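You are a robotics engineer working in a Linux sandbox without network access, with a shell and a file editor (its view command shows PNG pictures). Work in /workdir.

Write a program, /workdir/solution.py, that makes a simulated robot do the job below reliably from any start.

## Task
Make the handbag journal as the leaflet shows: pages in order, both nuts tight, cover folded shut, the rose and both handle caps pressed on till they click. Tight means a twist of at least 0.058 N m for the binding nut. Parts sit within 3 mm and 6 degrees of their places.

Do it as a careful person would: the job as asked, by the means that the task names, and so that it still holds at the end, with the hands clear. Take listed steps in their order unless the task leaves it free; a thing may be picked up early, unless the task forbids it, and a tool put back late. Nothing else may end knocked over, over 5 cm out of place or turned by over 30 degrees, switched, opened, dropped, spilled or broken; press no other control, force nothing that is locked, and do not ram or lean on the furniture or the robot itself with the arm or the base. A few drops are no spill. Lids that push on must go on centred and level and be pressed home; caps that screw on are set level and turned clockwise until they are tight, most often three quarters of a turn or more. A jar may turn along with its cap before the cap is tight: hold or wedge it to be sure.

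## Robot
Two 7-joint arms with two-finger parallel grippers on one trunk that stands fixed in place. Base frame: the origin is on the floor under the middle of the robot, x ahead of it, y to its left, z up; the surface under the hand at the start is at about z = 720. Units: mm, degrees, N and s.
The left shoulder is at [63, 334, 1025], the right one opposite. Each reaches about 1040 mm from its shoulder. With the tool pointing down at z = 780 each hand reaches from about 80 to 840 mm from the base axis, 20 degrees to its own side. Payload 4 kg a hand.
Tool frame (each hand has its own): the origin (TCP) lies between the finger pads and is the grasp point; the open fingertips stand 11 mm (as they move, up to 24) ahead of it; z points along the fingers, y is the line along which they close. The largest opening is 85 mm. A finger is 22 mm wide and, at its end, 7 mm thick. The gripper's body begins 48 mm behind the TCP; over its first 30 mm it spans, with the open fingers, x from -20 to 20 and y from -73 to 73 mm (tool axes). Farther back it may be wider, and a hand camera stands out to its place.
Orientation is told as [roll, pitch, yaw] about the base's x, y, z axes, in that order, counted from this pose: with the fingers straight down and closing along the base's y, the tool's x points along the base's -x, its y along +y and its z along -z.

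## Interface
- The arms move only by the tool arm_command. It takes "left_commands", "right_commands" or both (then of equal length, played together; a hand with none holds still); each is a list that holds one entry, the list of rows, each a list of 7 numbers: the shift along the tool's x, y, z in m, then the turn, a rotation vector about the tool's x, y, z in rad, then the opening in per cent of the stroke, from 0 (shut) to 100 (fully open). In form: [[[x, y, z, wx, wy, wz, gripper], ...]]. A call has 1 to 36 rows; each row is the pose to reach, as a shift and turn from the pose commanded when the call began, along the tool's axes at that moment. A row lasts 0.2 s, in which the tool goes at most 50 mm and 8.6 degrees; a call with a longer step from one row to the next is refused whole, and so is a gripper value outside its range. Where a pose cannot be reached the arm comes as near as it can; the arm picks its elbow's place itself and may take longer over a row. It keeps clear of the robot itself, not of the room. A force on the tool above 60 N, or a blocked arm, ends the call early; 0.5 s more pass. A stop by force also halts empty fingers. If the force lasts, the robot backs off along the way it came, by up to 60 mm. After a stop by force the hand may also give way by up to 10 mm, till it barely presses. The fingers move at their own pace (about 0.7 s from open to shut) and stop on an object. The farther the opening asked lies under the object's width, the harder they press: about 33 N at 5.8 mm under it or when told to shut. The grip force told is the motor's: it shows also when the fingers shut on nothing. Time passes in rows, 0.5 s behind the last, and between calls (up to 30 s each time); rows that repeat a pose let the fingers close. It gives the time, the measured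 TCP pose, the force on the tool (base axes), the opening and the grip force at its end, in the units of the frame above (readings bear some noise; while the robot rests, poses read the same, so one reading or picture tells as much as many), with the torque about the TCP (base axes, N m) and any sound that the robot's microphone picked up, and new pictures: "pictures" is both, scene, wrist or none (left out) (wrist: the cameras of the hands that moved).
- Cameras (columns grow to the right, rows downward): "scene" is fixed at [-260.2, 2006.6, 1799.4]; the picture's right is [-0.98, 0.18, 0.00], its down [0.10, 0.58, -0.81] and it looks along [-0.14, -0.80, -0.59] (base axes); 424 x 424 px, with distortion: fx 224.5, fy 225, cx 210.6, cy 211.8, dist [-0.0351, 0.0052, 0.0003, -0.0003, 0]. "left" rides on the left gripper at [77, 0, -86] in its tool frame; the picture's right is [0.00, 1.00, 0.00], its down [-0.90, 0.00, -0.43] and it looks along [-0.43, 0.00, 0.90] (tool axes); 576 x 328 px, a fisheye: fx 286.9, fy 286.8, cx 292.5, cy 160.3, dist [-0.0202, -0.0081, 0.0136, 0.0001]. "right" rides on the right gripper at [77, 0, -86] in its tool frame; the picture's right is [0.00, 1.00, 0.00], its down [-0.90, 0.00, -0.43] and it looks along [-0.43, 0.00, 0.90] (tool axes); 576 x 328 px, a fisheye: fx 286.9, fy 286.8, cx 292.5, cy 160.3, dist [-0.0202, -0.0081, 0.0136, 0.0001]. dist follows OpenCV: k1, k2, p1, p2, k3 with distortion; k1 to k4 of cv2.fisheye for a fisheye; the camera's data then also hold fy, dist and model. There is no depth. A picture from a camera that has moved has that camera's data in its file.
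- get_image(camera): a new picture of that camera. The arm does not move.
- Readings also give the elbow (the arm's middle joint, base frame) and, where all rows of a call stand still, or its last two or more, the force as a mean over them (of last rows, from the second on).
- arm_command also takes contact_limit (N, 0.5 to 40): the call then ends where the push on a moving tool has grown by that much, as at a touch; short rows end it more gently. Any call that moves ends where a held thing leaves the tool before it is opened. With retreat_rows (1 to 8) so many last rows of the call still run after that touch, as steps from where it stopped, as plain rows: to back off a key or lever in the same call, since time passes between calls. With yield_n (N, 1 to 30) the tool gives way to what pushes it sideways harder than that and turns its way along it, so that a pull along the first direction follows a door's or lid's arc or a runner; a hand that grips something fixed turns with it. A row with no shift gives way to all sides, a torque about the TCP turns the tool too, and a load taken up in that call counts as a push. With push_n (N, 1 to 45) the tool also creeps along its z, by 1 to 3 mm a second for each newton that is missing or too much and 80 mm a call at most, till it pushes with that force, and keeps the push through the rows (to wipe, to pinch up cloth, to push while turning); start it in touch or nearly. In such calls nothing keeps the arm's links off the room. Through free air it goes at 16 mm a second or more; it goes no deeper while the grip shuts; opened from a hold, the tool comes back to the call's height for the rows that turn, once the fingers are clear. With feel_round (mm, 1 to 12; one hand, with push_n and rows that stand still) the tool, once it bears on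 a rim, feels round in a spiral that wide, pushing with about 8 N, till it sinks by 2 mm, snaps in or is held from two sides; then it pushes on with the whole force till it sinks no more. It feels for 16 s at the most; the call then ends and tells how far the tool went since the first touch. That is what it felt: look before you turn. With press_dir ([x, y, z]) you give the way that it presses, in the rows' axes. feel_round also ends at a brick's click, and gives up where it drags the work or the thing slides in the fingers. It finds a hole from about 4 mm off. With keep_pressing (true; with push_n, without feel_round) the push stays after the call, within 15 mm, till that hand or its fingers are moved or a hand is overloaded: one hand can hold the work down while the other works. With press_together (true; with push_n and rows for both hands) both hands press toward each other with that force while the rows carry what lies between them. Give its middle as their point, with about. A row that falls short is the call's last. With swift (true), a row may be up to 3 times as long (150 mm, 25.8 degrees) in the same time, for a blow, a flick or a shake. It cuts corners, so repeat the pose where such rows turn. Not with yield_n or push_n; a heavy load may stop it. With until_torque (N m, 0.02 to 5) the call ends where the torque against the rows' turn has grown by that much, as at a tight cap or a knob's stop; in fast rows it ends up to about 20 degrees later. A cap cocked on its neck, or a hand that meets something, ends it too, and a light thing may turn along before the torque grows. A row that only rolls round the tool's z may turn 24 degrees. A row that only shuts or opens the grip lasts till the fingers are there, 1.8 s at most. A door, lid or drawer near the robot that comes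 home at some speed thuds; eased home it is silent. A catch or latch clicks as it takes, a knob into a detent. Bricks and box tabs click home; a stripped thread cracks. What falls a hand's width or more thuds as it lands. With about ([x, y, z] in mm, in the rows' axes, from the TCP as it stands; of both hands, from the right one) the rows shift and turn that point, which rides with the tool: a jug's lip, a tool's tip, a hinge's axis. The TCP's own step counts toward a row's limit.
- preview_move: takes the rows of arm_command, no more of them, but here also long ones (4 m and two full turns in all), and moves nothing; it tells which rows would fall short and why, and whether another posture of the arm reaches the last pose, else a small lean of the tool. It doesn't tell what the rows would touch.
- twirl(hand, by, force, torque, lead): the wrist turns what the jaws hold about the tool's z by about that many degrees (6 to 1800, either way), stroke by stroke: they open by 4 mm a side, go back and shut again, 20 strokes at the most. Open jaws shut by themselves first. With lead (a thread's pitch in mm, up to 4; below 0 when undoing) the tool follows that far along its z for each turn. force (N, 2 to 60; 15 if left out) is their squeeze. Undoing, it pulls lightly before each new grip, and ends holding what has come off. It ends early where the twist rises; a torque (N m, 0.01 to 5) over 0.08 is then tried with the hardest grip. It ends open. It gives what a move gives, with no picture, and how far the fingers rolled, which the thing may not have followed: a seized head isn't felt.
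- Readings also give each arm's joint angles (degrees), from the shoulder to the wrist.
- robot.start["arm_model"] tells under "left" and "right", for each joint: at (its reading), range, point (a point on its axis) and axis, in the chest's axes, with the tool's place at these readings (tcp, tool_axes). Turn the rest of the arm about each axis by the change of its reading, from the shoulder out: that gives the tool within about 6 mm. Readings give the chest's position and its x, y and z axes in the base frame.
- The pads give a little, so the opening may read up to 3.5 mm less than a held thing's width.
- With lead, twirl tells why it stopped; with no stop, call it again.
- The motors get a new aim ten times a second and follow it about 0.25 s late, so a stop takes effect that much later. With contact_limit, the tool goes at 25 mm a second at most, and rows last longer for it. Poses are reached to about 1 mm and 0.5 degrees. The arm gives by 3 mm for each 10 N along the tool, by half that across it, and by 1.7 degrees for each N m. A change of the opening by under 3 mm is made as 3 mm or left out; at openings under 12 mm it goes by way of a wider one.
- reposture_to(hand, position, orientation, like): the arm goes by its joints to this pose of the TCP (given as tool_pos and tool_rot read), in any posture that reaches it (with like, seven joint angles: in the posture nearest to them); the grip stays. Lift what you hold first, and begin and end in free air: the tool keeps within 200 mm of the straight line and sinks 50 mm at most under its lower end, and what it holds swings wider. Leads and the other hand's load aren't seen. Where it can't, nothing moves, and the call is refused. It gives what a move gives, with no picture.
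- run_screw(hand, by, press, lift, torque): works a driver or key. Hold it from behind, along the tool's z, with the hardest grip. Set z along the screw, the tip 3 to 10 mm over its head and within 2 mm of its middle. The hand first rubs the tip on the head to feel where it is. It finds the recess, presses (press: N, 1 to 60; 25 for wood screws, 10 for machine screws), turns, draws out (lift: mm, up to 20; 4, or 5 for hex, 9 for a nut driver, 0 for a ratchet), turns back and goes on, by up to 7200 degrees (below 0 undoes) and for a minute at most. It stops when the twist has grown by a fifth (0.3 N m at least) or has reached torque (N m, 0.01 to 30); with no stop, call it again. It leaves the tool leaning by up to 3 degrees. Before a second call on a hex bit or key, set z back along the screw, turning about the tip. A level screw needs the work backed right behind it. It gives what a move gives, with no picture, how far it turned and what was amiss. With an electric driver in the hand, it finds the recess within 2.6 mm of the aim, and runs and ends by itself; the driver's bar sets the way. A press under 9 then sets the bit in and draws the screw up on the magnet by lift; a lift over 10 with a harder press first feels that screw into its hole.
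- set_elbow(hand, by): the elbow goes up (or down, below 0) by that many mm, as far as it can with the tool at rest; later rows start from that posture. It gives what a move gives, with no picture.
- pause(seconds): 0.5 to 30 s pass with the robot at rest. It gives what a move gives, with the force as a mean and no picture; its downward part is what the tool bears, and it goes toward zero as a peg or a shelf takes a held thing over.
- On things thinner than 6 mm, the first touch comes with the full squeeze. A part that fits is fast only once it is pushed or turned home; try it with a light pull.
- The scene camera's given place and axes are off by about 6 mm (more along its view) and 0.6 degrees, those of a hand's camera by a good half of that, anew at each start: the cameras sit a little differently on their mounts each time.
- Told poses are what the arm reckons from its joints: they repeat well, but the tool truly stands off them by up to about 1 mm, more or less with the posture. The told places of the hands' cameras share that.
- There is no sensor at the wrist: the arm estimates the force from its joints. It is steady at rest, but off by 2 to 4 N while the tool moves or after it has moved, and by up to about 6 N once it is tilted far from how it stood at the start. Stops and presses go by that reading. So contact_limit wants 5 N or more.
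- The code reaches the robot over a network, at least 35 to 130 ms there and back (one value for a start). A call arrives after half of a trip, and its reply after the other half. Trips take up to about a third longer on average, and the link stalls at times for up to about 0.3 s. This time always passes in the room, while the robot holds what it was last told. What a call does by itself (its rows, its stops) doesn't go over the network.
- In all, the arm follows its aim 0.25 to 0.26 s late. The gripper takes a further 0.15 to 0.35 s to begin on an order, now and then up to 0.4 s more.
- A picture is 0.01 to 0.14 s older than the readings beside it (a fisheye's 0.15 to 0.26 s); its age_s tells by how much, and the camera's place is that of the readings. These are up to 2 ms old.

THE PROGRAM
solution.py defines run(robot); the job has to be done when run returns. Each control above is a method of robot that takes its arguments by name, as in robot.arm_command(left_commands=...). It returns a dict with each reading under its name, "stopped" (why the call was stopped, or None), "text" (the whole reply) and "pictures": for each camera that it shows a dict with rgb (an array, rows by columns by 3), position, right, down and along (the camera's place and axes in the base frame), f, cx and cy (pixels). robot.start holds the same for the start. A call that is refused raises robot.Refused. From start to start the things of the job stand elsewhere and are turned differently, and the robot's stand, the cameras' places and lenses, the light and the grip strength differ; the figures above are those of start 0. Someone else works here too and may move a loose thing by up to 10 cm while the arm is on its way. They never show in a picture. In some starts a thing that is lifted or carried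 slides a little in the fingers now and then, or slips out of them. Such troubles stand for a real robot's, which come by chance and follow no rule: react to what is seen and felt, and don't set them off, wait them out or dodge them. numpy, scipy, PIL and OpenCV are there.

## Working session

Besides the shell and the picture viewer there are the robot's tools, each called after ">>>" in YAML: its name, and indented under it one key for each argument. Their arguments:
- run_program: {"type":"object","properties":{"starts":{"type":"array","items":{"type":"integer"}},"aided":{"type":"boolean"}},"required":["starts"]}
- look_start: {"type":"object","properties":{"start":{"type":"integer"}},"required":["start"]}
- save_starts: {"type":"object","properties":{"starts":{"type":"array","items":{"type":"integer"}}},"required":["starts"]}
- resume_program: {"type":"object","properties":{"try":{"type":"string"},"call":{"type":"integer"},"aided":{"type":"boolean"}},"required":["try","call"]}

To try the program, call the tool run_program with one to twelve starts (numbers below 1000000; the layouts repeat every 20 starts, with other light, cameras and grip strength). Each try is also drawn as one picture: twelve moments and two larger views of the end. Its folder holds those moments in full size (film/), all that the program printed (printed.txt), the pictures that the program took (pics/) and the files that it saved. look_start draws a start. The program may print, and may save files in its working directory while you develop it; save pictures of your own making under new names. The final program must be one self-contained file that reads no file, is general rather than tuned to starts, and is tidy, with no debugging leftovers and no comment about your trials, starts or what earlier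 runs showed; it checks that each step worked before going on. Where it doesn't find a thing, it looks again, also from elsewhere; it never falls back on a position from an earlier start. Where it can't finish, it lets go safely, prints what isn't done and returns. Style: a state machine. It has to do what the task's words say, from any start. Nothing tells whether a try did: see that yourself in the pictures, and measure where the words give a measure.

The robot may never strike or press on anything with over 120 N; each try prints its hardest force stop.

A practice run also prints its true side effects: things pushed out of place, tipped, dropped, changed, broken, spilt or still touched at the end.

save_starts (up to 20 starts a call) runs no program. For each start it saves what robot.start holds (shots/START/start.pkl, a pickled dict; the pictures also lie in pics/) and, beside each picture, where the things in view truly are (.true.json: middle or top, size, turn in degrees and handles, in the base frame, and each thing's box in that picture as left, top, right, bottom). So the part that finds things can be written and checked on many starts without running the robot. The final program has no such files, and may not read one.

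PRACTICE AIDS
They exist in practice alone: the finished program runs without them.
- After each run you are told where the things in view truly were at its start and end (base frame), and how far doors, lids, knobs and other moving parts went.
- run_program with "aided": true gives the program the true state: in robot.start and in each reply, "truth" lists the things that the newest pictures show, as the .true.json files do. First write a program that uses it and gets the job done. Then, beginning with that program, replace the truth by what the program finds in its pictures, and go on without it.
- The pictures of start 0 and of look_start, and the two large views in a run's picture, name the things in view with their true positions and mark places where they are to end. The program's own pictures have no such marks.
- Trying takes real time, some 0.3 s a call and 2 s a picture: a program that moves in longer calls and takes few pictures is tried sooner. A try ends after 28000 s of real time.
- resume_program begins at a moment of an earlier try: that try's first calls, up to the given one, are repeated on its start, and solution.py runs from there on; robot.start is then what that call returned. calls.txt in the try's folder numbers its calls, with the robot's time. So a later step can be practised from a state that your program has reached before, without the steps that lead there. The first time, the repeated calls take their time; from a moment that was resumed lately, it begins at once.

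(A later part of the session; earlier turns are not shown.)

```bash
cd /workdir; ls; wc -l src/*.py; cat mk.sh; cat tr.py; cat opt_pages.py; cat opt_plain.py
```

```text
__pycache__
ba.py
base.py
cal6.npy
cal6_0.npy
cal6_1.npy
cam.py
cover_ortho.png
data.py
dbg.py
dev.py
e1.py
e2.py
e3.py
e4.py
e5.py
e6.py
e7.py
ed.py
fake.py
fits.pkl
folds.py
leads.pkl
lg.sh
m1.py
m2.py
m3.py
mk.sh
mont.py
opt.py
opt_pages.py
opt_plain.py
opt_torture.py
pagecols.pkl
parts_db.py
pics
res.py
rl.py
runs
shots
solution.py
src
src_ctx10a
src_ctx11a
src_ctx11b
src_ctx3
src_ctx4
src_ctx5
src_ctx6
src_ctx7
src_ctx8a
src_ctx9a
start0
sub.py
t.py
t1.py
t10.py
t2.py
t3.py
t4.py
t5.py
t6.py
t7.py
t8.py
t9.py
t_acc.py
t_cap238.py
t_caps.py
t_col.py
t_drops.py
t_h.py
t_held.py
t_held2.py
t_held3.py
t_keep.py
t_leads.py
t_leads2.py
t_lev.py
t_pins.py
t_pins2.py
t_prop.py
t_prop2.py
t_reach.py
t_reg.py
t_rose.py
t_stack.py
tab.py
tr.py
view
x1.py
x2.py
   139 src/a_geom.py
    48 src/b_kit.py
   155 src/c_view.py
   138 src/d_cover.py
   227 src/e1_edges.py
   183 src/e2_parts.py
   108 src/e3_handle.py
   291 src/f_arm.py
   541 src/g_bench.py
   342 src/h_job.py
  2172 total
#!/bin/bash
cat "$@" > solution.py


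import time, functools, pickle
T0=time.time()
np.set_printoptions(suppress=True,linewidth=200,precision=2)
def P(m): return None if m is None else (m[:3,3].round(1).tolist(),round(yaw_of(m),1),round(tilt_of(m),1))
def extra(r): return '|'.join(l for l in r['text'].split('\n') if l.strip() and not l.startswith(('left_','right_','time_s','chest','left joints','right joints','pictures','picture')))
class Log:
    f=open('log.txt','w'); t=0; n=0; pics=[]
def log(*a):
    print(f'[{Log.n} {Log.t:.0f}s]',*a,file=Log.f,flush=True)
def S(x):
    if isinstance(x,np.ndarray): return P(x) if x.shape==(4,4) else x.astype(float).round(2).tolist() if x.size<12 else '..'
    if isinstance(x,(tuple,list)): return [S(y) for y in x[:6]]
    if isinstance(x,np.ndarray) and x.shape==(3,): return [round(float(y),1) for y in x]
    if isinstance(x,(float,np.floating)): return round(float(x),2)
    if isinstance(x,View): return f'V{getattr(x,"n","")}'
    if isinstance(x,(Kind,Arm)): return x.name
    if callable(x): return 'f'
    return x
def traced(name,nargs=0,depth=[0]):
    fn=globals()[name]
    @functools.wraps(fn)
    def w(*a,**k):
        depth[0]+=1
        try: r=fn(*a,**k)
        finally: depth[0]-=1
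        if depth[0]==0 or name=='fit_edges' and Log.top: log('  ',name,*S(a[:nargs]),'->',S(r))
        return r
    globals()[name]=w
Log.top=False
for n,k in (('spot_cover',1),('spot_block',1),('fit_cover',2),('calibrate',0),('fit_page',2),('spot_pages',1),('spot_propped_pages',1),('spot_handle',1),('fit_handle',2),('fit_bag',2),('fit_part',3),('nut_on_post',1),('cap_on_pin',1),('weakest_side',1),('locate',2),('fit_held',3),('likeliest',1),('fit_edges',1)): traced(n,k)
_fp=fit_part
def fit_part(views,kind,point):
    r=_fp(views,kind,point); T=[t for t in (getattr(Log,'truth',None) or []) if kind.name in t['name']]; m=kind.middle(r[0])
    if T:
        t=min(T,key=lambda t:norm(t['centre']-m)); log('     true',t['centre'],'yaw',t['yaw'],'tilt',t['tilt'],'| fit',m.round(1).tolist(),'dir',round(heading(r[0][:3,2])),'tilt',round(tilt_of(r[0])))
    return r
def method(cls,name,after=None):
    fn=getattr(cls,name)
    def w(self,*a,**k):
        r=fn(self,*a,**k)
        log('  ',getattr(self,'name',''),name,*S(a[:2]),'->',S(r),*(after(self,*a) if after else ()))
        return r
    setattr(cls,name,w)
def st(a,*_): return P(a.pose),'w',a.width,'F',a.reply[a.name+'_wrist_force'],'q',[int(q) for q in a.joints]
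for n in('touch','push','pick','grip','roll'): method(Arm,n,st)
for n in('foot','corner'): method(Bench,n)
_nl=Bench.note_leads
def note_leads(self,arm,view,kind):
    global locate
    keep=locate; locate=locate.__wrapped__
    _nl(self,arm,view,kind); locate=keep
    log('   leads',kind.name,S(view),[(round(float(q),2),int(p[0,3]),int(p[1,3])) for q,p in self.leads[kind][:6]])
Bench.note_leads=note_leads
_view=Arm.view
def view(self):
    v=_view(self); v.n=Log.n; Log.pics.append((Log.n,self.name,self.correction.copy(),self.width,list(v.picture["position"]),self.pose)); return v
Arm.view=view
class Spy:
    def __init__(self,robot): self.robot=robot; self.start=robot.start; self.Refused=robot.Refused
    def __getattr__(self,name):
        def call(**k):
            try: r=getattr(self.robot,name)(**k)
            except self.robot.Refused as e: log('REFUSED',name,e); raise
            Log.n+=1; Log.t=r.get('time_s',Log.t); e=extra(r)[:400].partition('truth')[0]; Log.truth=r.get('truth') or getattr(Log,'truth',None)
            if e and 'changed by as much as was asked' not in e or 'sound' in e: log('   !',name,e[:330])
            return r
        return call
def snapshot(job):
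    d={k:v for k,v in job.__dict__.items() if k not in('robot','left','right','leads','first_views','handle_view')}
    d['leads']={k.name:v for k,v in job.leads.items()}
    for a in(job.left,job.right): d[a.name]={k:v for k,v in a.__dict__.items() if k not in('robot','reply')}
    return pickle.dumps(d)
STOP=None; SKIP=(); SNAPS={}
for s in list(State)[:-1]:
    def wrapstate(s,fn):
        def w(self):
            if STOP and list(State).index(s)>=list(State).index(State[STOP]): return State.DONE
            if s.name in SKIP: return list(State)[list(State).index(s)+1]
            print(f'{s.name[:9]}@{Log.n}',end=' '); log('==',s.name,'real',int(time.time()-T0))
            SNAPS[Log.n]=(s.name,snapshot(self)); pickle.dump({'snaps':SNAPS,'pics':Log.pics},open('snaps.pkl','wb'))
            try: return fn(self)
            except Exception as e: log('XX',type(e).__name__,e); raise
        return w
    setattr(Job,s.name.lower(),wrapstate(s,getattr(Job,s.name.lower())))
_run=run
def run(robot):
    try: _run(Spy(robot))
    finally:
        pickle.dump({'snaps':SNAPS,'pics':Log.pics},open('snaps.pkl','wb')); print('end',Log.n,Log.t,'real',int(time.time()-T0))

import os,sys
START=int(os.getcwd().split('start')[-1].split('_')[0])
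rng=np.random.default_rng(START)
LIMIT={s.name:16 for s in State}; TMAX=600
STOP="SET_NUTS"; PLAN=[1,0]*5
_pick=Arm.pick
def pages_truth(reply):
    return [(t['name'][:12],np.round(t['centre']).tolist(),round(t.get('yaw',0)),round(t.get('tilt',0))) for t in reply.get('truth',[]) if 'page' in t['name'] or 'envel' in t['name']]
def pick(self,thing,grasp,width,squeeze,**k):
    _pick(self,thing,grasp,width,squeeze,**k)
    if SNAPS[max(SNAPS)][0]!='STACK_PAGES' or not PLAN or not PLAN.pop(0): return
    cover=pickle.loads(SNAPS[max(SNAPS)][1])['cover']
    f=rng.choice([0,0,0,.15,.3,.5]); z=rng.choice([797,781,768]) if f==0 else 810
    seat=cover@pose((21,0,0)); goal=at_height(self.putting(seat),z)
    goal=moved(goal,f*(self.aim-goal)[:3,3]*[1,1,0]+np.r_[rng.normal(0,2,2),0])
    self.travel(goal,height=810); log('   DROP',f,z,P(self.load()))
    self.grip(self.width+8); self.move(raised(self.aim,15)); self.grip(squeeze)
    raise Trouble('dropped on purpose')
Arm.pick=pick
_spp=spot_propped_pages
_look=Arm.look
def look(self,*a,**k):
    v=_look(self,*a,**k)
    if sys._getframe(1).f_code.co_name in('find_page',) or sys._getframe(2).f_code.co_name=='page_shows': log('   TRUTH',[t for t in pages_truth(self.reply) if t[1][0]>430 or t[3]>3])
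    return v
Arm.look=look
def spot_propped_pages(view,point):
    r=_spp(view,point); log('   propped',[(round(q,2),P(p),c.round().tolist()) for q,p,c in distinct(r,3)[:3]]); return r

import os
START=int(os.getcwd().split('start')[-1].split('_')[0])
LIMIT={s.name:8 for s in State}; LIMIT.update({"FOLD_FRONT":3,"FOLD_FLAP":5,"CHECK":2}); TMAX=1700
_hook=Bench.hook_panel
def hook(self,arm,v,width,end):
    try: _hook(self,arm,v,width,end)
    finally: log('   hooked',arm.name,'z0',round(self.finger(arm,end,v,0,width,outer=False)[2,3],1),*st(arm))
Bench.hook_panel=hook
```

```bash
cd /workdir; cat src/g_bench.py
```

```text
# ---------------------------------------------------------------- finding and handling things

class State(Enum):
    SURVEY = "finding the cover and the pressing block"
    SEAT_COVER = "laying the cover on the block"
    CALIBRATE = "measuring the cameras against the cover"
    STACK_PAGES = "stacking the pages"
    SET_NUTS = "setting the nuts on their posts"
    TIGHTEN_NUTS = "tightening the nuts"
    MAKE_ROOM = "making room to fold"
    FOLD_FRONT = "folding the front panel"
    FOLD_FLAP = "folding the flap"
    PRESS_ROSE = "pressing the rose on"
    LAY_HANDLE = "laying the handle on its pins"
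    PRESS_CAPS = "pressing the caps on"
    CHECK = "checking the finished journal"
    DONE = "done"


ACROSS = (165.0, 180.0, 195.0)      # yaws at which the picture's long side lies along the bench
FLAP_V = 32.0                       # where along its width the flap is folded and held


class Bench:
    """What is known of the things on the bench, and the skills to find, take and press them."""

    def __init__(self, robot):
        self.robot = robot
        self.left, self.right = Arm(robot, "left"), Arm(robot, "right")
        self.block = self.cover = self.handle = self.handle_view = None
        self.calibrated = self.creased = self.folded = self.clasped = False
        self.unchecked = False      # a part was carried toward its place, and may or may not be there
        self.pages, self.homes, self.colours = {}, {}, {}
        self.leads = {NUT: [], ROSE: [], CAP: []}
        self.refuted = []           # leads that were followed up in vain

    def use(self, arm):
        """Gets the other arm out of the way, unless it is holding the cover down."""
        other = self.right if arm is self.left else self.left
        if not other.pressing:
            other.park()
        return arm

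    def on_cover(self, arm, point=(0, 0, 0)):
        """The cover's pose, shifted to a point of it, as an arm measures it."""
        return arm.bias @ self.cover @ pose(point)

    def seat(self):
        return self.block @ flat((SEAT_ON_BLOCK, 0, CARD))

    def sweep(self, arm, *first):
        """Points to look at: where the arm last let go, some others, and then the whole bench from there outward."""
        first = [point for point in (arm.let_go_at, *first) if point is not None]
        columns = (320, 60) if self.right.pressing else (320, 30, -240)
        rest = [self.block[:3, 3] + (x, arm.side * y, 0) for y in columns for x in (-140, 45)]
        return first + (sorted(rest, key=lambda point: norm(point - first[0])) if first else rest)

    # -- the cover

    def fit_open(self, view, guess, sigma=ANY_WAY):
        """The open cover's pose near a guess, or None. Once the front panel is creased, it no longer lies flat."""
        return fit_cover(view, guess, sigma, (-137, 0 if self.creased else 175))

    def overview(self, point):
        return self.use(self.left).look(point, 265, ACROSS, aside=0.3)

    def find_cover(self):
        """Looks for the open cover, at its last place first."""
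        points = [vec(x, y, BLOCK_Z) for x in (560, 400) for y in (100, 350, -150)]
        if self.cover is not None:
            points.insert(0, apply(self.cover, (20, 0, 0)))
        for point in points:
            view = self.overview(point)
            cover, score = spot_cover(view)
            cover = self.fit_open(view, cover) if score > (0.2 if self.creased else 0.33) else None
            if cover is not None:
                self.cover = cover
                return view
        raise Trouble("the cover was not found")

    def find_block(self, view):
        """Looks again from over where the block seems to be, till it is in the middle of the picture."""
        for aside, least in ((-200, 0.38), (200, 0.38), (0, 0.38), (0, 0.31)):
            for _ in range(3):
                block, score = spot_block(view, self.cover)
                if score < 0.3:
                    break
                if abs(block[1, 3] - view.position[1]) < 45 and score > least:
                    self.block = block
                    self.left.fence = self.right.fence = block[0, 3] + 125
                    return
                view = self.overview(block[:3, 3])
            view = self.overview(vec(*self.cover[:2, 3], BLOCK_Z) + (0, aside, 0))
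        raise Trouble("the pressing block was not found")

    def track(self, arm, view, reach=12):
        """Brings the cover's pose up to date from a close picture; tells whether that showed it."""
        guess = self.on_cover(arm)
        cover = fit_bag(view, guess, self.clasped, reach) if self.folded else self.fit_open(view, guess, ON_LEVEL)
        if cover is not None:
            self.cover = inverse(arm.bias) @ cover
        return cover is not None

    def look_at_cover(self, arm, point, height, yaws, aside=0.2):
        """A picture of a point of the cover, with its pose brought up to date; looks from higher up if need be."""
        for rise, reach in ((0, 12), (80, 110), (0, 12)):
            view = arm.look(self.on_cover(arm, point)[:3, 3], height + rise, yaws, aside)
            if self.track(arm, view, reach) and not rise:
                return view
        raise Trouble("the cover is not where it was", None if self.folded else State.SEAT_COVER)

    def bag_view(self):
        """A picture of the folded bag and its handle from above, with the bag's pose brought up to date."""
        return self.look_at_cover(self.use(self.right), HANDLE_SEAT[:3, 3], 175, [-90], aside=0.1)

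    # -- pages and handle

    def sweep_for_pages(self, stances):
        """Yields, after each picture, all that has looked like a page at some heights and tilts so far."""
        arm, finds = self.use(self.left), []
        for point in self.sweep(arm, *(self.block[:3, 3] + (-165, y, 0) for y in (95, -95))):
            view = arm.look(point, 250, ACROSS)
            finds += [find for z, tilt in stances for find in spot_pages(view, z, tilt)]
            finds = [self.without_glare(find) for find in distinct(finds, 20)]
            yield finds

    def find_pages(self):
        """Finds all the pages, and notes how their colours look in this light."""
        for finds in self.sweep_for_pages([(PAGE_Z, 0)]):
            if len(finds) >= len(PAGE_ORDER):
                for name, index in name_colours([colour for *_, colour in finds], PAGE_COLOURS, PAGE_ORDER).items():
                    _, self.pages[name], self.colours[name] = finds[index]
                    self.homes[name] = at_height(self.pages[name], PAGE_Z)
                return
        raise Trouble("the pages were not found")

    def search_for_pages(self, seat):
        """Yields what looks like a page: near where one was let go, on the posts, and then anywhere on the bench."""
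        arm = self.use(self.left)
        for point, yaws in ((arm.let_go_at, ACROSS), (seat[:3, 3], (255, 270, 285)), (seat[:3, 3], ACROSS)):
            if point is not None:
                point = vec(*point[:2], BLOCK_Z + 12)
                yield from spot_propped_pages(arm.look(point, 200, yaws, aside=0.1), point)
        for finds in self.sweep_for_pages([(PAGE_Z + rise, 8) for rise in (-6, 4, 16)]):
            yield from finds

    def find_page(self, name, seat):
        """Finds a page that is no longer where it was, and makes sure of it from two sides."""
        arm, others = self.left, list(self.pages.values())

        def suits(page, colour):
            return (self.may_be(name, colour) and not seated(page, seat, 3, 5)
                    and not any(seated(page, other, 10, 10) for other in others))

        for _, rough, tone in self.search_for_pages(seat):
            if suits(rough, tone):
                views = [arm.look(rough[:3, 3], 160, yaw_of(rough) + vec(yaw, yaw + 180), aside=0.3) for yaw in (0, 90)]
                for _, page, colour in fit_propped_page(views, rough):
                    if suits(page, colour):
                        return page
                if not seated(rough, seat, 30, 90):
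                    others.append(rough)
        self.unchecked = True
        raise Trouble(f"the {name} page was not found")

    def page_hold(self, page, place, width=PAGE_WIDTH, runs=(40, -40)):
        """The best hold on a page's long edges at some runs from its middle, and a cost for what is in the way."""
        posts = apply(self.on_cover(self.left), POST_POINTS)
        pages = np.reshape([apply(other, PAGE_EDGE[:, 0]) for other in self.pages.values()], (-1, 3))
        options = []
        for run in runs:
            hold = pose((0, run, finger_reach(width) - 5), tool(np.sign(run) * 90))
            x, y, _ = abs(apply(inverse(page @ hold), posts)).T
            cost = np.max(17 - x[(y > width / 2 - 6) & (y < width / 2 + 23)], initial=0)
            x, y, _ = abs(apply(inverse(page @ hold), pages)).T
            cost += 10 * ((x < 13) & (y < width / 2 + 15)).any()
            options.append((10 * cost + self.left.awkward(page @ hold) + self.left.awkward(place @ hold), hold, cost))
        return min(options, key=lambda option: option[0])[1:]

    def retrieve_page(self, name, seat):
        """Finds a stray page. If it is propped up or hemmed in, it is laid back on its rails with upright jaws."""
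        arm, home = self.left, self.homes[name]
        page = self.find_page(name, seat)
        if tilt_of(page) < 8 and self.page_hold(page, seat)[1] == 0:
            return page
        frame, width = squared(page)
        hold, _ = self.page_hold(frame, home, width, [sign * run for run in (17, 26, 10, 35, 48) for sign in (1, -1)])
        over_stack = apply(frame @ hold, UP * finger_reach(width))[2] - (seat[2, 3] - PAGE_THICK)
        rise = 0.8 - over_stack if norm((page - seat)[:2, 3]) < 70 and -6 < over_stack < 0.8 else 0
        grasp, doubt = raised(frame @ hold, rise), (PAGE_WIDTH - width) / 2
        arm.travel(raised(grasp, 45), home @ hold, height=810, opening=width + 14 + doubt)
        arm.pick(frame, grasp, width, width - 3 - doubt, clear=np.ptp(apply(page, PAGE_EDGE[:, 0])[:, 2]) + 9,
                 slack=5, doubt=doubt)
        arm.travel(arm.putting(raised(home, 14)), height=810)
        arm.touch(arm.putting(raised(home, -2)))
        arm.release(16)
        return home

    def may_be(self, name, colour):
        """Whether a colour suits a page nearly as well as it suits any."""
        errors = {page: norm(tint(colour) - tint(known)) for page, known in self.colours.items()}
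        return errors[name] < min(errors.values()) + 0.22

    def without_glare(self, find):
        """A page that shows white from afar is looked at closely, as its colour may be drowned."""
        quality, page, colour = find
        if colour.min() < 235 or quality == np.inf:
            return find
        view = self.left.look(page[:3, 3], 135, aside=0.4)
        return np.inf, page, page_colour(view, page)

    def find_handle(self):
        """Looks for the handle, at its last place first; tells whether it was found."""
        arm = self.use(self.right)
        last = None if self.handle is None else apply(self.handle, HANDLE_MIDDLE)
        for point in self.sweep(arm, last, *(self.block[:3, 3] + (20, y, 0) for y in (-300, -150))):
            view = self.handle_view = arm.look(point, 240, ACROSS)
            for z, sigma in ((BLOCK_Z + 2, ANY_WAY), (BLOCK_Z + 20, (30, 30, 15, 15, 15, 30))):
                handle, score = spot_handle(view, z, lambda grid: under_cover(self.cover, grid) & (not self.folded))
                self.handle = fit_handle([view], handle, sigma) if score > 0.4 else None
                if self.handle is not None:
                    return True
        return False

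    def take_handle(self, place):
        """Takes the handle near the apex of its arc, where the fingers have room and a place for it is in reach."""
        arm, doubt = self.right, 0 if self.calibrated else 9
        grid, busy = clutter(self.handle_view, BLOCK_Z)
        options = []
        for run in BEAD_PITCH * np.arange(-5, 6):
            bead, along = bead_at(run)
            sunk = np.clip((BLOCK_Z + 2.5 - apply(self.handle, bead)[2]) / 2, 0, 1)
            for yaw in (0, 180):
                hold = pose(bead + UP * (finger_reach(2 * BEAD_RADIUS) - 5), tool(heading(along) + yaw))
                cost = arm.awkward(self.handle @ hold) + arm.awkward(place @ hold) + abs(run) / 5
                options.append((cost + sunk * self.fouling(grid, busy, BEAD_RADIUS, self.handle @ hold), hold))
        _, hold = min(options, key=lambda option: option[0])
        view = arm.shoot(raised(self.handle @ hold, 45), place @ hold, opening=28 + doubt)
        handle = fit_handle([view, self.handle_view] if self.calibrated else [view], self.handle)
        if handle is None:
            raise Trouble("the handle is not where it was")
        self.handle = handle
        arm.pick(handle, raised(handle @ hold, -doubt), 2 * BEAD_RADIUS, 0, clear=16 + 2 * doubt, slack=5 + 2 * doubt)

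    def crowding(self, handle, height):
        """Whether the handle lies on the cover's seat, or higher than a height where the flap is hooked."""
        u, v, z = apply(inverse(self.seat()) @ handle, BEADS[:, 0]).T
        return ((u > -165) & (u < 200) & (abs(v) < 78) | (u > -225) & (abs(v - FLAP_V) < 28) & (z > height)).any()

    def clear_handle(self, height):
        """Moves the handle away from the block if it is in the way; tells whether it was."""
        if not self.find_handle() or not self.crowding(self.handle, height):
            return False
        place = at_height(levelled(self.handle), BOARD_Z + BEAD_RADIUS)
        while self.crowding(moved(place, 12 * self.block[:3, 0]), -np.inf):
            place = moved(place, -5 * self.block[:3, 0])
        arm = self.right
        self.take_handle(place)
        arm.travel(arm.putting(at_height(place, BLOCK_Z + BEAD_RADIUS + 4)), height=790)
        arm.touch(arm.putting(at_height(place, BLOCK_Z + BEAD_RADIUS)))
        arm.release()
        self.handle = place
        return True

    # -- nuts, rose and caps

    def arm_for(self, kind):
        return self.use(self.right if kind is CAP else self.left)

    def loose(self, point, view=None):
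        """Whether a loose part may lie at a point: not on the leaflet, nor at or behind a post or an eyelet."""
        fittings = apply(self.cover, POST_POINTS if self.folded else [*POST_POINTS, *EYELETS])
        if view is not None:
            fittings = view.on_plane(view.pixel(fittings), point)
        return point[0] < self.block[0, 3] + 135 and np.linalg.norm((fittings - point)[:, :2], axis=1).min() > 9

    def note_leads(self, arm, view, kind):
        """Adds what a picture shows to the leads. Those far across the bench, or tried in vain, count for less."""
        leads = []
        for clue, spot in spot_parts(view, kind):
            if self.loose(spot[:3, 3], view) and norm(spot[:3, 3] - arm.shoulder) < 900:
                guesses = [kind.lying(spot[:3, 3], *stance) for stance in ROUGH_STANCES]
                shape = max(locate([view], guess, kind.shape, 3)[1] for guess in guesses)
                doubt = (0.4 * under_cover(self.cover, spot[:3, 3])
                         + 0.3 * (arm.side * (self.block - spot)[1, 3] > 110)
                         + 0.1 * min(3, sum(norm((spot - old)[:2, 3]) < 10 for old in self.refuted)))
                leads.append((min(clue, 0.7) + shape - doubt, spot))
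        self.leads[kind] = distinct(self.leads[kind] + leads, 12)

    def inspect(self, arm, kind, lead):
        """Looks closely at a lead from two sides, and at both ends if it is tipped; gives the part and the views."""
        views = [arm.look(lead[:3, 3], 150)]
        spots = [spot[:3, 3] for _, spot in spot_parts(views[0], kind) if norm((spot - lead)[:2, 3]) < 14]
        if spots:
            views.append(arm.look(spots[0], 145, arm.yaw + vec(-120, -90, 90, 120), aside=0.5))
            part, score = fit_part(views, kind, spots[0])
            if score > 0.22 and kind.suits(views, kind.middle(part)) and self.loose(part[:3, 3]):
                if 10 < tilt_of(part) < 170 or score < 0.4:
                    views += [arm.look(kind.middle(part), 145, heading(part[:3, 2]) + end + vec(-20, 0, 20), aside=0.75)
                              for end in (0, 180)]
                    part, score = fit_part(views, kind, spots[0])
                if score + weakest_side(views, kind, part) > (0.54 if kind is NUT else 0.45):
                    return part, views
        self.refuted.append(lead)
        self.note_leads(arm, views[0], kind)
        return None

    def find_part(self, kind):
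        """Follows up the leads for a kind of part, sweeping the bench for more; the find stays the first lead.

        Weak leads, and places where grasps came to nothing, are left till last.
        """
        arm, earlier = self.arm_for(kind), len(self.refuted)
        points = self.sweep(arm)
        for count, point in enumerate([None, *points]):
            if point is not None:
                self.note_leads(arm, arm.look(point, 230, ACROSS), kind)
            last = count == len(points)
            while self.leads[kind] and self.leads[kind][0][0] > (0.3 if last else 1.1 if count < 2 else 0.95):
                lead, refuted = self.leads[kind].pop(0)[1], self.refuted[earlier:]
                if len(refuted) > 15 or any(norm((lead - other)[:2, 3]) < 8 for other in refuted):
                    continue
                if not last and sum(norm((lead - grasp)[:2, 3]) < 14 for grasp in arm.fumbles) > 2:
                    self.leads[kind].append((0.31, lead))
                    continue
                found = self.inspect(arm, kind, lead)
                if found:
                    self.leads[kind].insert(0, (2.0, pose(kind.middle(found[0]))))
                    return found
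        raise Trouble(f"no loose {kind.name} was found")

    def take_part(self, arm, kind, part, views, grasp, *later):
        """Looks once more from just over a grasp, and takes the part."""
        view = arm.shoot(raised(grasp, 32), *later, opening=2 * kind.radius + 16)
        seen, score = locate([view], part, kind.shape, 3, 0.25)
        if score < 0.25:
            arm.fumbles.append(grasp)
            raise Trouble(f"the {kind.name} is not where it was")
        if gap(seen, part)[0] < 1.2:
            seen, _ = fit_edges([view, *views], seen, kind.shape, (3, 3, 2, 0, 0, 0), (0.8,))
        arm.pick(seen, moved(grasp, (seen - part)[:3, 3]), 2 * kind.radius, kind.squeeze,
                 clear=kind.height + 2, slack=3 if tilt_of(part) < 10 else 7)

    def restage(self, kind, part, views):
        """Sets a part down on a free spot nearby, turned as far toward upright as one grasp allows."""
        arm, tilt = self.arm_for(kind), tilt_of(part)
        middle, floor = kind.middle(part), kind.lowest(part)
        around = obstacles(views[0], vec(*middle[:2], floor + 5))
        options = []
        for direction in [heading(part[:3, 2])] if 10 < tilt < 170 else ALL_YAWS:
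            for camera, lean in ((camera, lean) for camera in (180, 0) for lean in (-20, -10, 0, 10, 20, 26)):
                tip = vec(*middle[:2], floor + 1 + 11 * np.sin(np.radians(abs(lean)))) - toward(direction) * lean / 10
                grasp = (pose(tip, tool(direction + camera, toward(direction + 90) * lean))
                         @ pose(-UP * finger_reach(2 * kind.radius)))
                by = min(tilt, lean + (10 if not camera else 44 if tilt < 100 else 54))
                short = max(0, tilt - by - (25 if tilt < 120 else 100))
                cost = self.cramped(arm, grasp) + self.fouling(*around, kind.radius, grasp)
                options.append((cost + abs(lean - tilt / 4) / 4 + 2 * short, grasp, toward(direction + 90) * -by))
        _, grasp, righting = min(options, key=lambda option: option[0])
        stance = turn(righting) @ part[:3, :3]
        grid, busy = clutter(views[0], floor)
        u, v, _ = np.moveaxis(apply(inverse(self.seat()), grid), -1, 0)
        cost = (ndimage.maximum_filter(blur(busy, 4), 35) + ((abs(u) < 230) & (abs(v) < 105))
                + np.linalg.norm(grid - middle, axis=2) / 300
                - np.linalg.norm(grid - arm.shoulder, axis=2).clip(0, 440) / 150)
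        spot = grid[np.unravel_index(cost.argmin(), cost.shape)]
        hold = inverse(part) @ grasp

        def trouble_at(place):
            again = pose(spot, turn(swing(UP, place[:3, 2]) / 4) @ TOOL_DOWN)
            return (self.cramped(arm, place @ hold) + (tilt_of(place) > 40) * arm.strain(again)
                    + max(0, 430 - norm(apply(place @ hold, WRIST) - arm.shoulder)) / 5)

        place = min((pose(spot, turn(UP * yaw) @ stance) for yaw in ALL_YAWS), key=trouble_at)
        place = raised(place, TABLE_Z - 1 - kind.lowest(place))
        self.take_part(arm, kind, part, views, grasp)
        arm.travel(arm.putting(raised(place, 25)), height=800)
        arm.touch(arm.putting(place))
        self.leads[kind][0] = (2.0, pose(kind.middle(arm.load())))
        arm.release(14)

    def cramped(self, arm, target):
        """A cost for an awkward pose, and for one that brings the hand's body low over the cover."""
        u, v, z = apply(inverse(self.cover) @ target, HAND_HULL).T
        return arm.awkward(target) + 2 * np.max((50 - z)[(abs(u) < 110) & (abs(v) < 100)], initial=0)

    @staticmethod
    def fouling(grid, busy, radius, grasp):
        """A cost for whatever shows where the fingers would come down beside a thing of a radius."""
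        centre = apply(grasp, UP * finger_reach(2 * radius))
        along, across, _ = np.moveaxis(abs((grid - centre) @ turn(UP * heading(grasp[:3, 1]))), -1, 0)
        under = (across < 13) & (along > radius + 4) & (along < radius + 19)
        return 150 * busy[under].sum() / (under.sum() + 1)

    def holds(self, arm, kind, seats):
        """The ways (cost, place, hold) to hold a part at some seats, each a place on the cover, pitch and offset."""
        ways = [(abs(pitch) / 2, place, kind.hold(pitch, offset)) for place, pitch, offset in seats]
        return [(cost + arm.awkward(self.on_cover(arm) @ place @ hold), place, hold) for cost, place, hold in ways]

    def fetch(self, kind, seats):
        """Takes a loose part for the most convenient of some seats, and gives that seat's place on the cover."""
        for _ in range(8):
            part, views = self.find_part(kind)
            if tilt_of(part) < 10:
                break
            self.restage(kind, part, views)
        else:
            raise Trouble(f"the {kind.name} would not stand upright")
        arm = self.arm_for(kind)
        around = obstacles(views[0], apply(part, UP * 5))
        turns = [flat(part[:3, 3], yaw) for yaw in ALL_YAWS]
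        options = [(cost + self.fouling(*around, kind.radius, turned @ hold) + arm.awkward(turned @ hold)
                    + abs(arm.winding(turned @ hold) - arm.winding(self.on_cover(arm) @ place @ hold)) / 60,
                    turned, hold, place)
                   for cost, place, hold in self.holds(arm, kind, seats) for turned in turns]
        _, part, hold, place = min(options, key=lambda option: option[0])
        self.take_part(arm, kind, part, views, part @ hold)
        return place

    def bring(self, arm, kind, place, top, height):
        """Carries the held part over the top of a post, and lowers it toward its place on the cover.

        It climbs on the way, and has a height once it is near the cover.
        """
        def over():
            return arm.putting(self.on_cover(arm) @ at_height(place, top + 35))

        away = (arm.aim - self.cover)[:3, 3] * (1, 1, 0)
        if norm(away) > 170:
            near = at_height(pose(self.cover[:3, 3] + 135 * unit(away), over()[:3, :3]), height)
            arm.travel(near, over(), height=arm.aim[2, 3] + BLOCK_Z + 14 - arm.load()[2, 3])
        for _ in range(2):
            view = arm.shoot(over(), height=height)
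            part = fit_held(view, kind, arm.load())
            if part is None or abs(np.dot((part - arm.load())[:3, 3], arm.pose[:3, 0])) > 1.5:
                raise Trouble(f"the {kind.name} has slid in the fingers")
            arm.held = inverse(arm.pose) @ part
            if not self.track(arm, view):
                if self.clasped:
                    self.bag_view()
                else:
                    self.look_at_cover(arm, place[:3, 3], 170, arm.yaw + vec(-30, 0, 30))
                arm.travel(over(), height=height)
            base = self.on_cover(arm) @ at_height(place, 0)
            arm.settle(arm.putting(raised(base, top + 6)), step=15)
            self.unchecked = True
            arm.touch(*(arm.putting(raised(base, z)) for z in (top + 2, place[2, 3] - 0.5)))
            if self.foot(arm) > top - 2:
                arm.push(9, feel_round=2.5)
                arm.push(3)
            if arm.clicked or self.foot(arm) < top - 2 and norm((arm.load() - base)[:2, 3]) < kind.radius - 1.5:
                self.leads[kind].pop(0)
                return
            self.unchecked = False
        raise Trouble(f"the {kind.name} did not go on its post")

    def foot(self, arm):
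        """The held part's height over the back panel."""
        return (inverse(self.on_cover(arm)) @ arm.load())[2, 3]

    def press_on(self, kind, seats, top, height):
        """Sets a part on its post and presses till it clicks: in the fingers first, then from on top."""
        arm = self.arm_for(kind)
        arm.clicked = False
        if not self.unchecked:
            self.bring(arm, kind, self.fetch(kind, seats), top, height)
            arm.press_home((12, 19, 25))
            arm.release(6, rise=kind.height + 12)
        elif not self.right.pressing:
            self.bag_view()
        if not arm.clicked:
            _, place, hold = min(self.holds(arm, kind, seats), key=lambda option: option[0])
            rise = (finger_reach(0) - apply(inverse(hold), UP * kind.height)[2]) / -hold[2, 2]
            tips = raised(self.on_cover(arm) @ place @ hold, rise)
            arm.travel(raised(tips, 14), height=height, opening=0)
            arm.settle(raised(tips, 10))
            arm.touch(raised(tips, 8), raised(tips, -6))
            self.unchecked = arm.pose[2, 3] > tips[2, 3] - 1
            if self.unchecked:
                arm.press_home((22, 30, 38, 45))
            arm.go(raised(arm.aim, 25), step=10)
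        if not arm.clicked:
            raise Trouble(f"the {kind.name} did not click")
        self.unchecked = False

    # -- holding and folding the cover

    def finger(self, arm, u, v, z, width=0.0, outer=True, lean=49):
        """The leant hand whose lower finger has its tip's inner or outer corner at a point of the cover."""
        return (self.on_cover(arm, (u, v, z)) @ pose((0, 0, 0), tool(90, (0, arm.side * lean, 0)))
                @ pose((0, arm.side * (width / 2 + 4 * outer), -finger_reach(width))))

    def corner(self, arm):
        """Where on the cover the shut fingers' lower corner is."""
        return apply(inverse(self.on_cover(arm)) @ arm.pose, (0, -4 * arm.side, finger_reach(0)))

    def hold_down(self, u, v):
        """Holds the open cover on the block with the right hand's shut fingers."""
        arm = self.right
        arm.travel(self.finger(arm, u, v, 12), height=790, opening=0)
        if not arm.touch(self.finger(arm, u, v, -4)) or abs(self.corner(arm)[2]) > 3:
            raise Trouble("the fingers did not come down on the cover")
        arm.hold(12)

    def lead_panel(self, arm, v, width, path):
        """Leads a panel along a path: the angles of its strip and of itself, and the finger's place on it."""
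        strip = SPINE_WIDTH if arm.side > 0 else STRIP_WIDTH
        points = [vec(SPINE_HINGE, -CARD / 2, 0) + strip * toward(first) + run * toward(second)
                  + CARD / 2 * toward(second - 90) for first, second, run in path]
        arm.go(*(self.finger(arm, arm.side * u, v, z, width, outer=second > 130)
                 for (u, z, _), (_, second, _) in zip(points, path)), step=8, opening=width, loaded=True)

    def hook_panel(self, arm, v, width, end):
        """Feels for the board, and slides the lower finger just over it, under a panel that overhangs the block."""
        def at(depth, z):
            return self.finger(arm, end - arm.side * depth, v, z, width, outer=False)

        arm.travel(at(-9, 20), opening=width)
        arm.settle(at(-9, 3), step=6)
        arm.touch(at(-9, -8))
        low = np.clip((arm.pose - at(-9, 0))[2, 3] + 1.0, -5, -2.8)
        arm.go(at(-8, low), rest=2)
        free = arm.force
        arm.go(at(3, low), at(6, low + 0.5), at(9, 0), at(12, 4), step=2.5, rest=2)
        if norm((arm.force - free)[:2]) > 7:
            arm.go(at(-9, 4), step=5)
            raise Trouble("the finger did not get under the panel")

    def close_panel(self, arm, v, width, last, height, places):
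        """Shuts the fingers over a panel, comes down on it from a height, and wipes along it through some places.

        The strip leans in too far as it is led; the wipe draws the panel back till its eyelet drops over the post.
        """
        for opening in np.linspace(width, 0, int(width / 25) + 2)[1:]:
            self.lead_panel(arm, v, opening, [last])
        arm.go(self.finger(arm, places[0], v, height), step=3)
        if not arm.touch(self.finger(arm, places[0], v, 19)):
            raise Trouble("the panel did not come along")
        arm.push(7, rows=3)
        arm.push(9, *((u - self.corner(arm)[0]) * self.cover[:3, 0] for u in places[1:]), rows=4)
```

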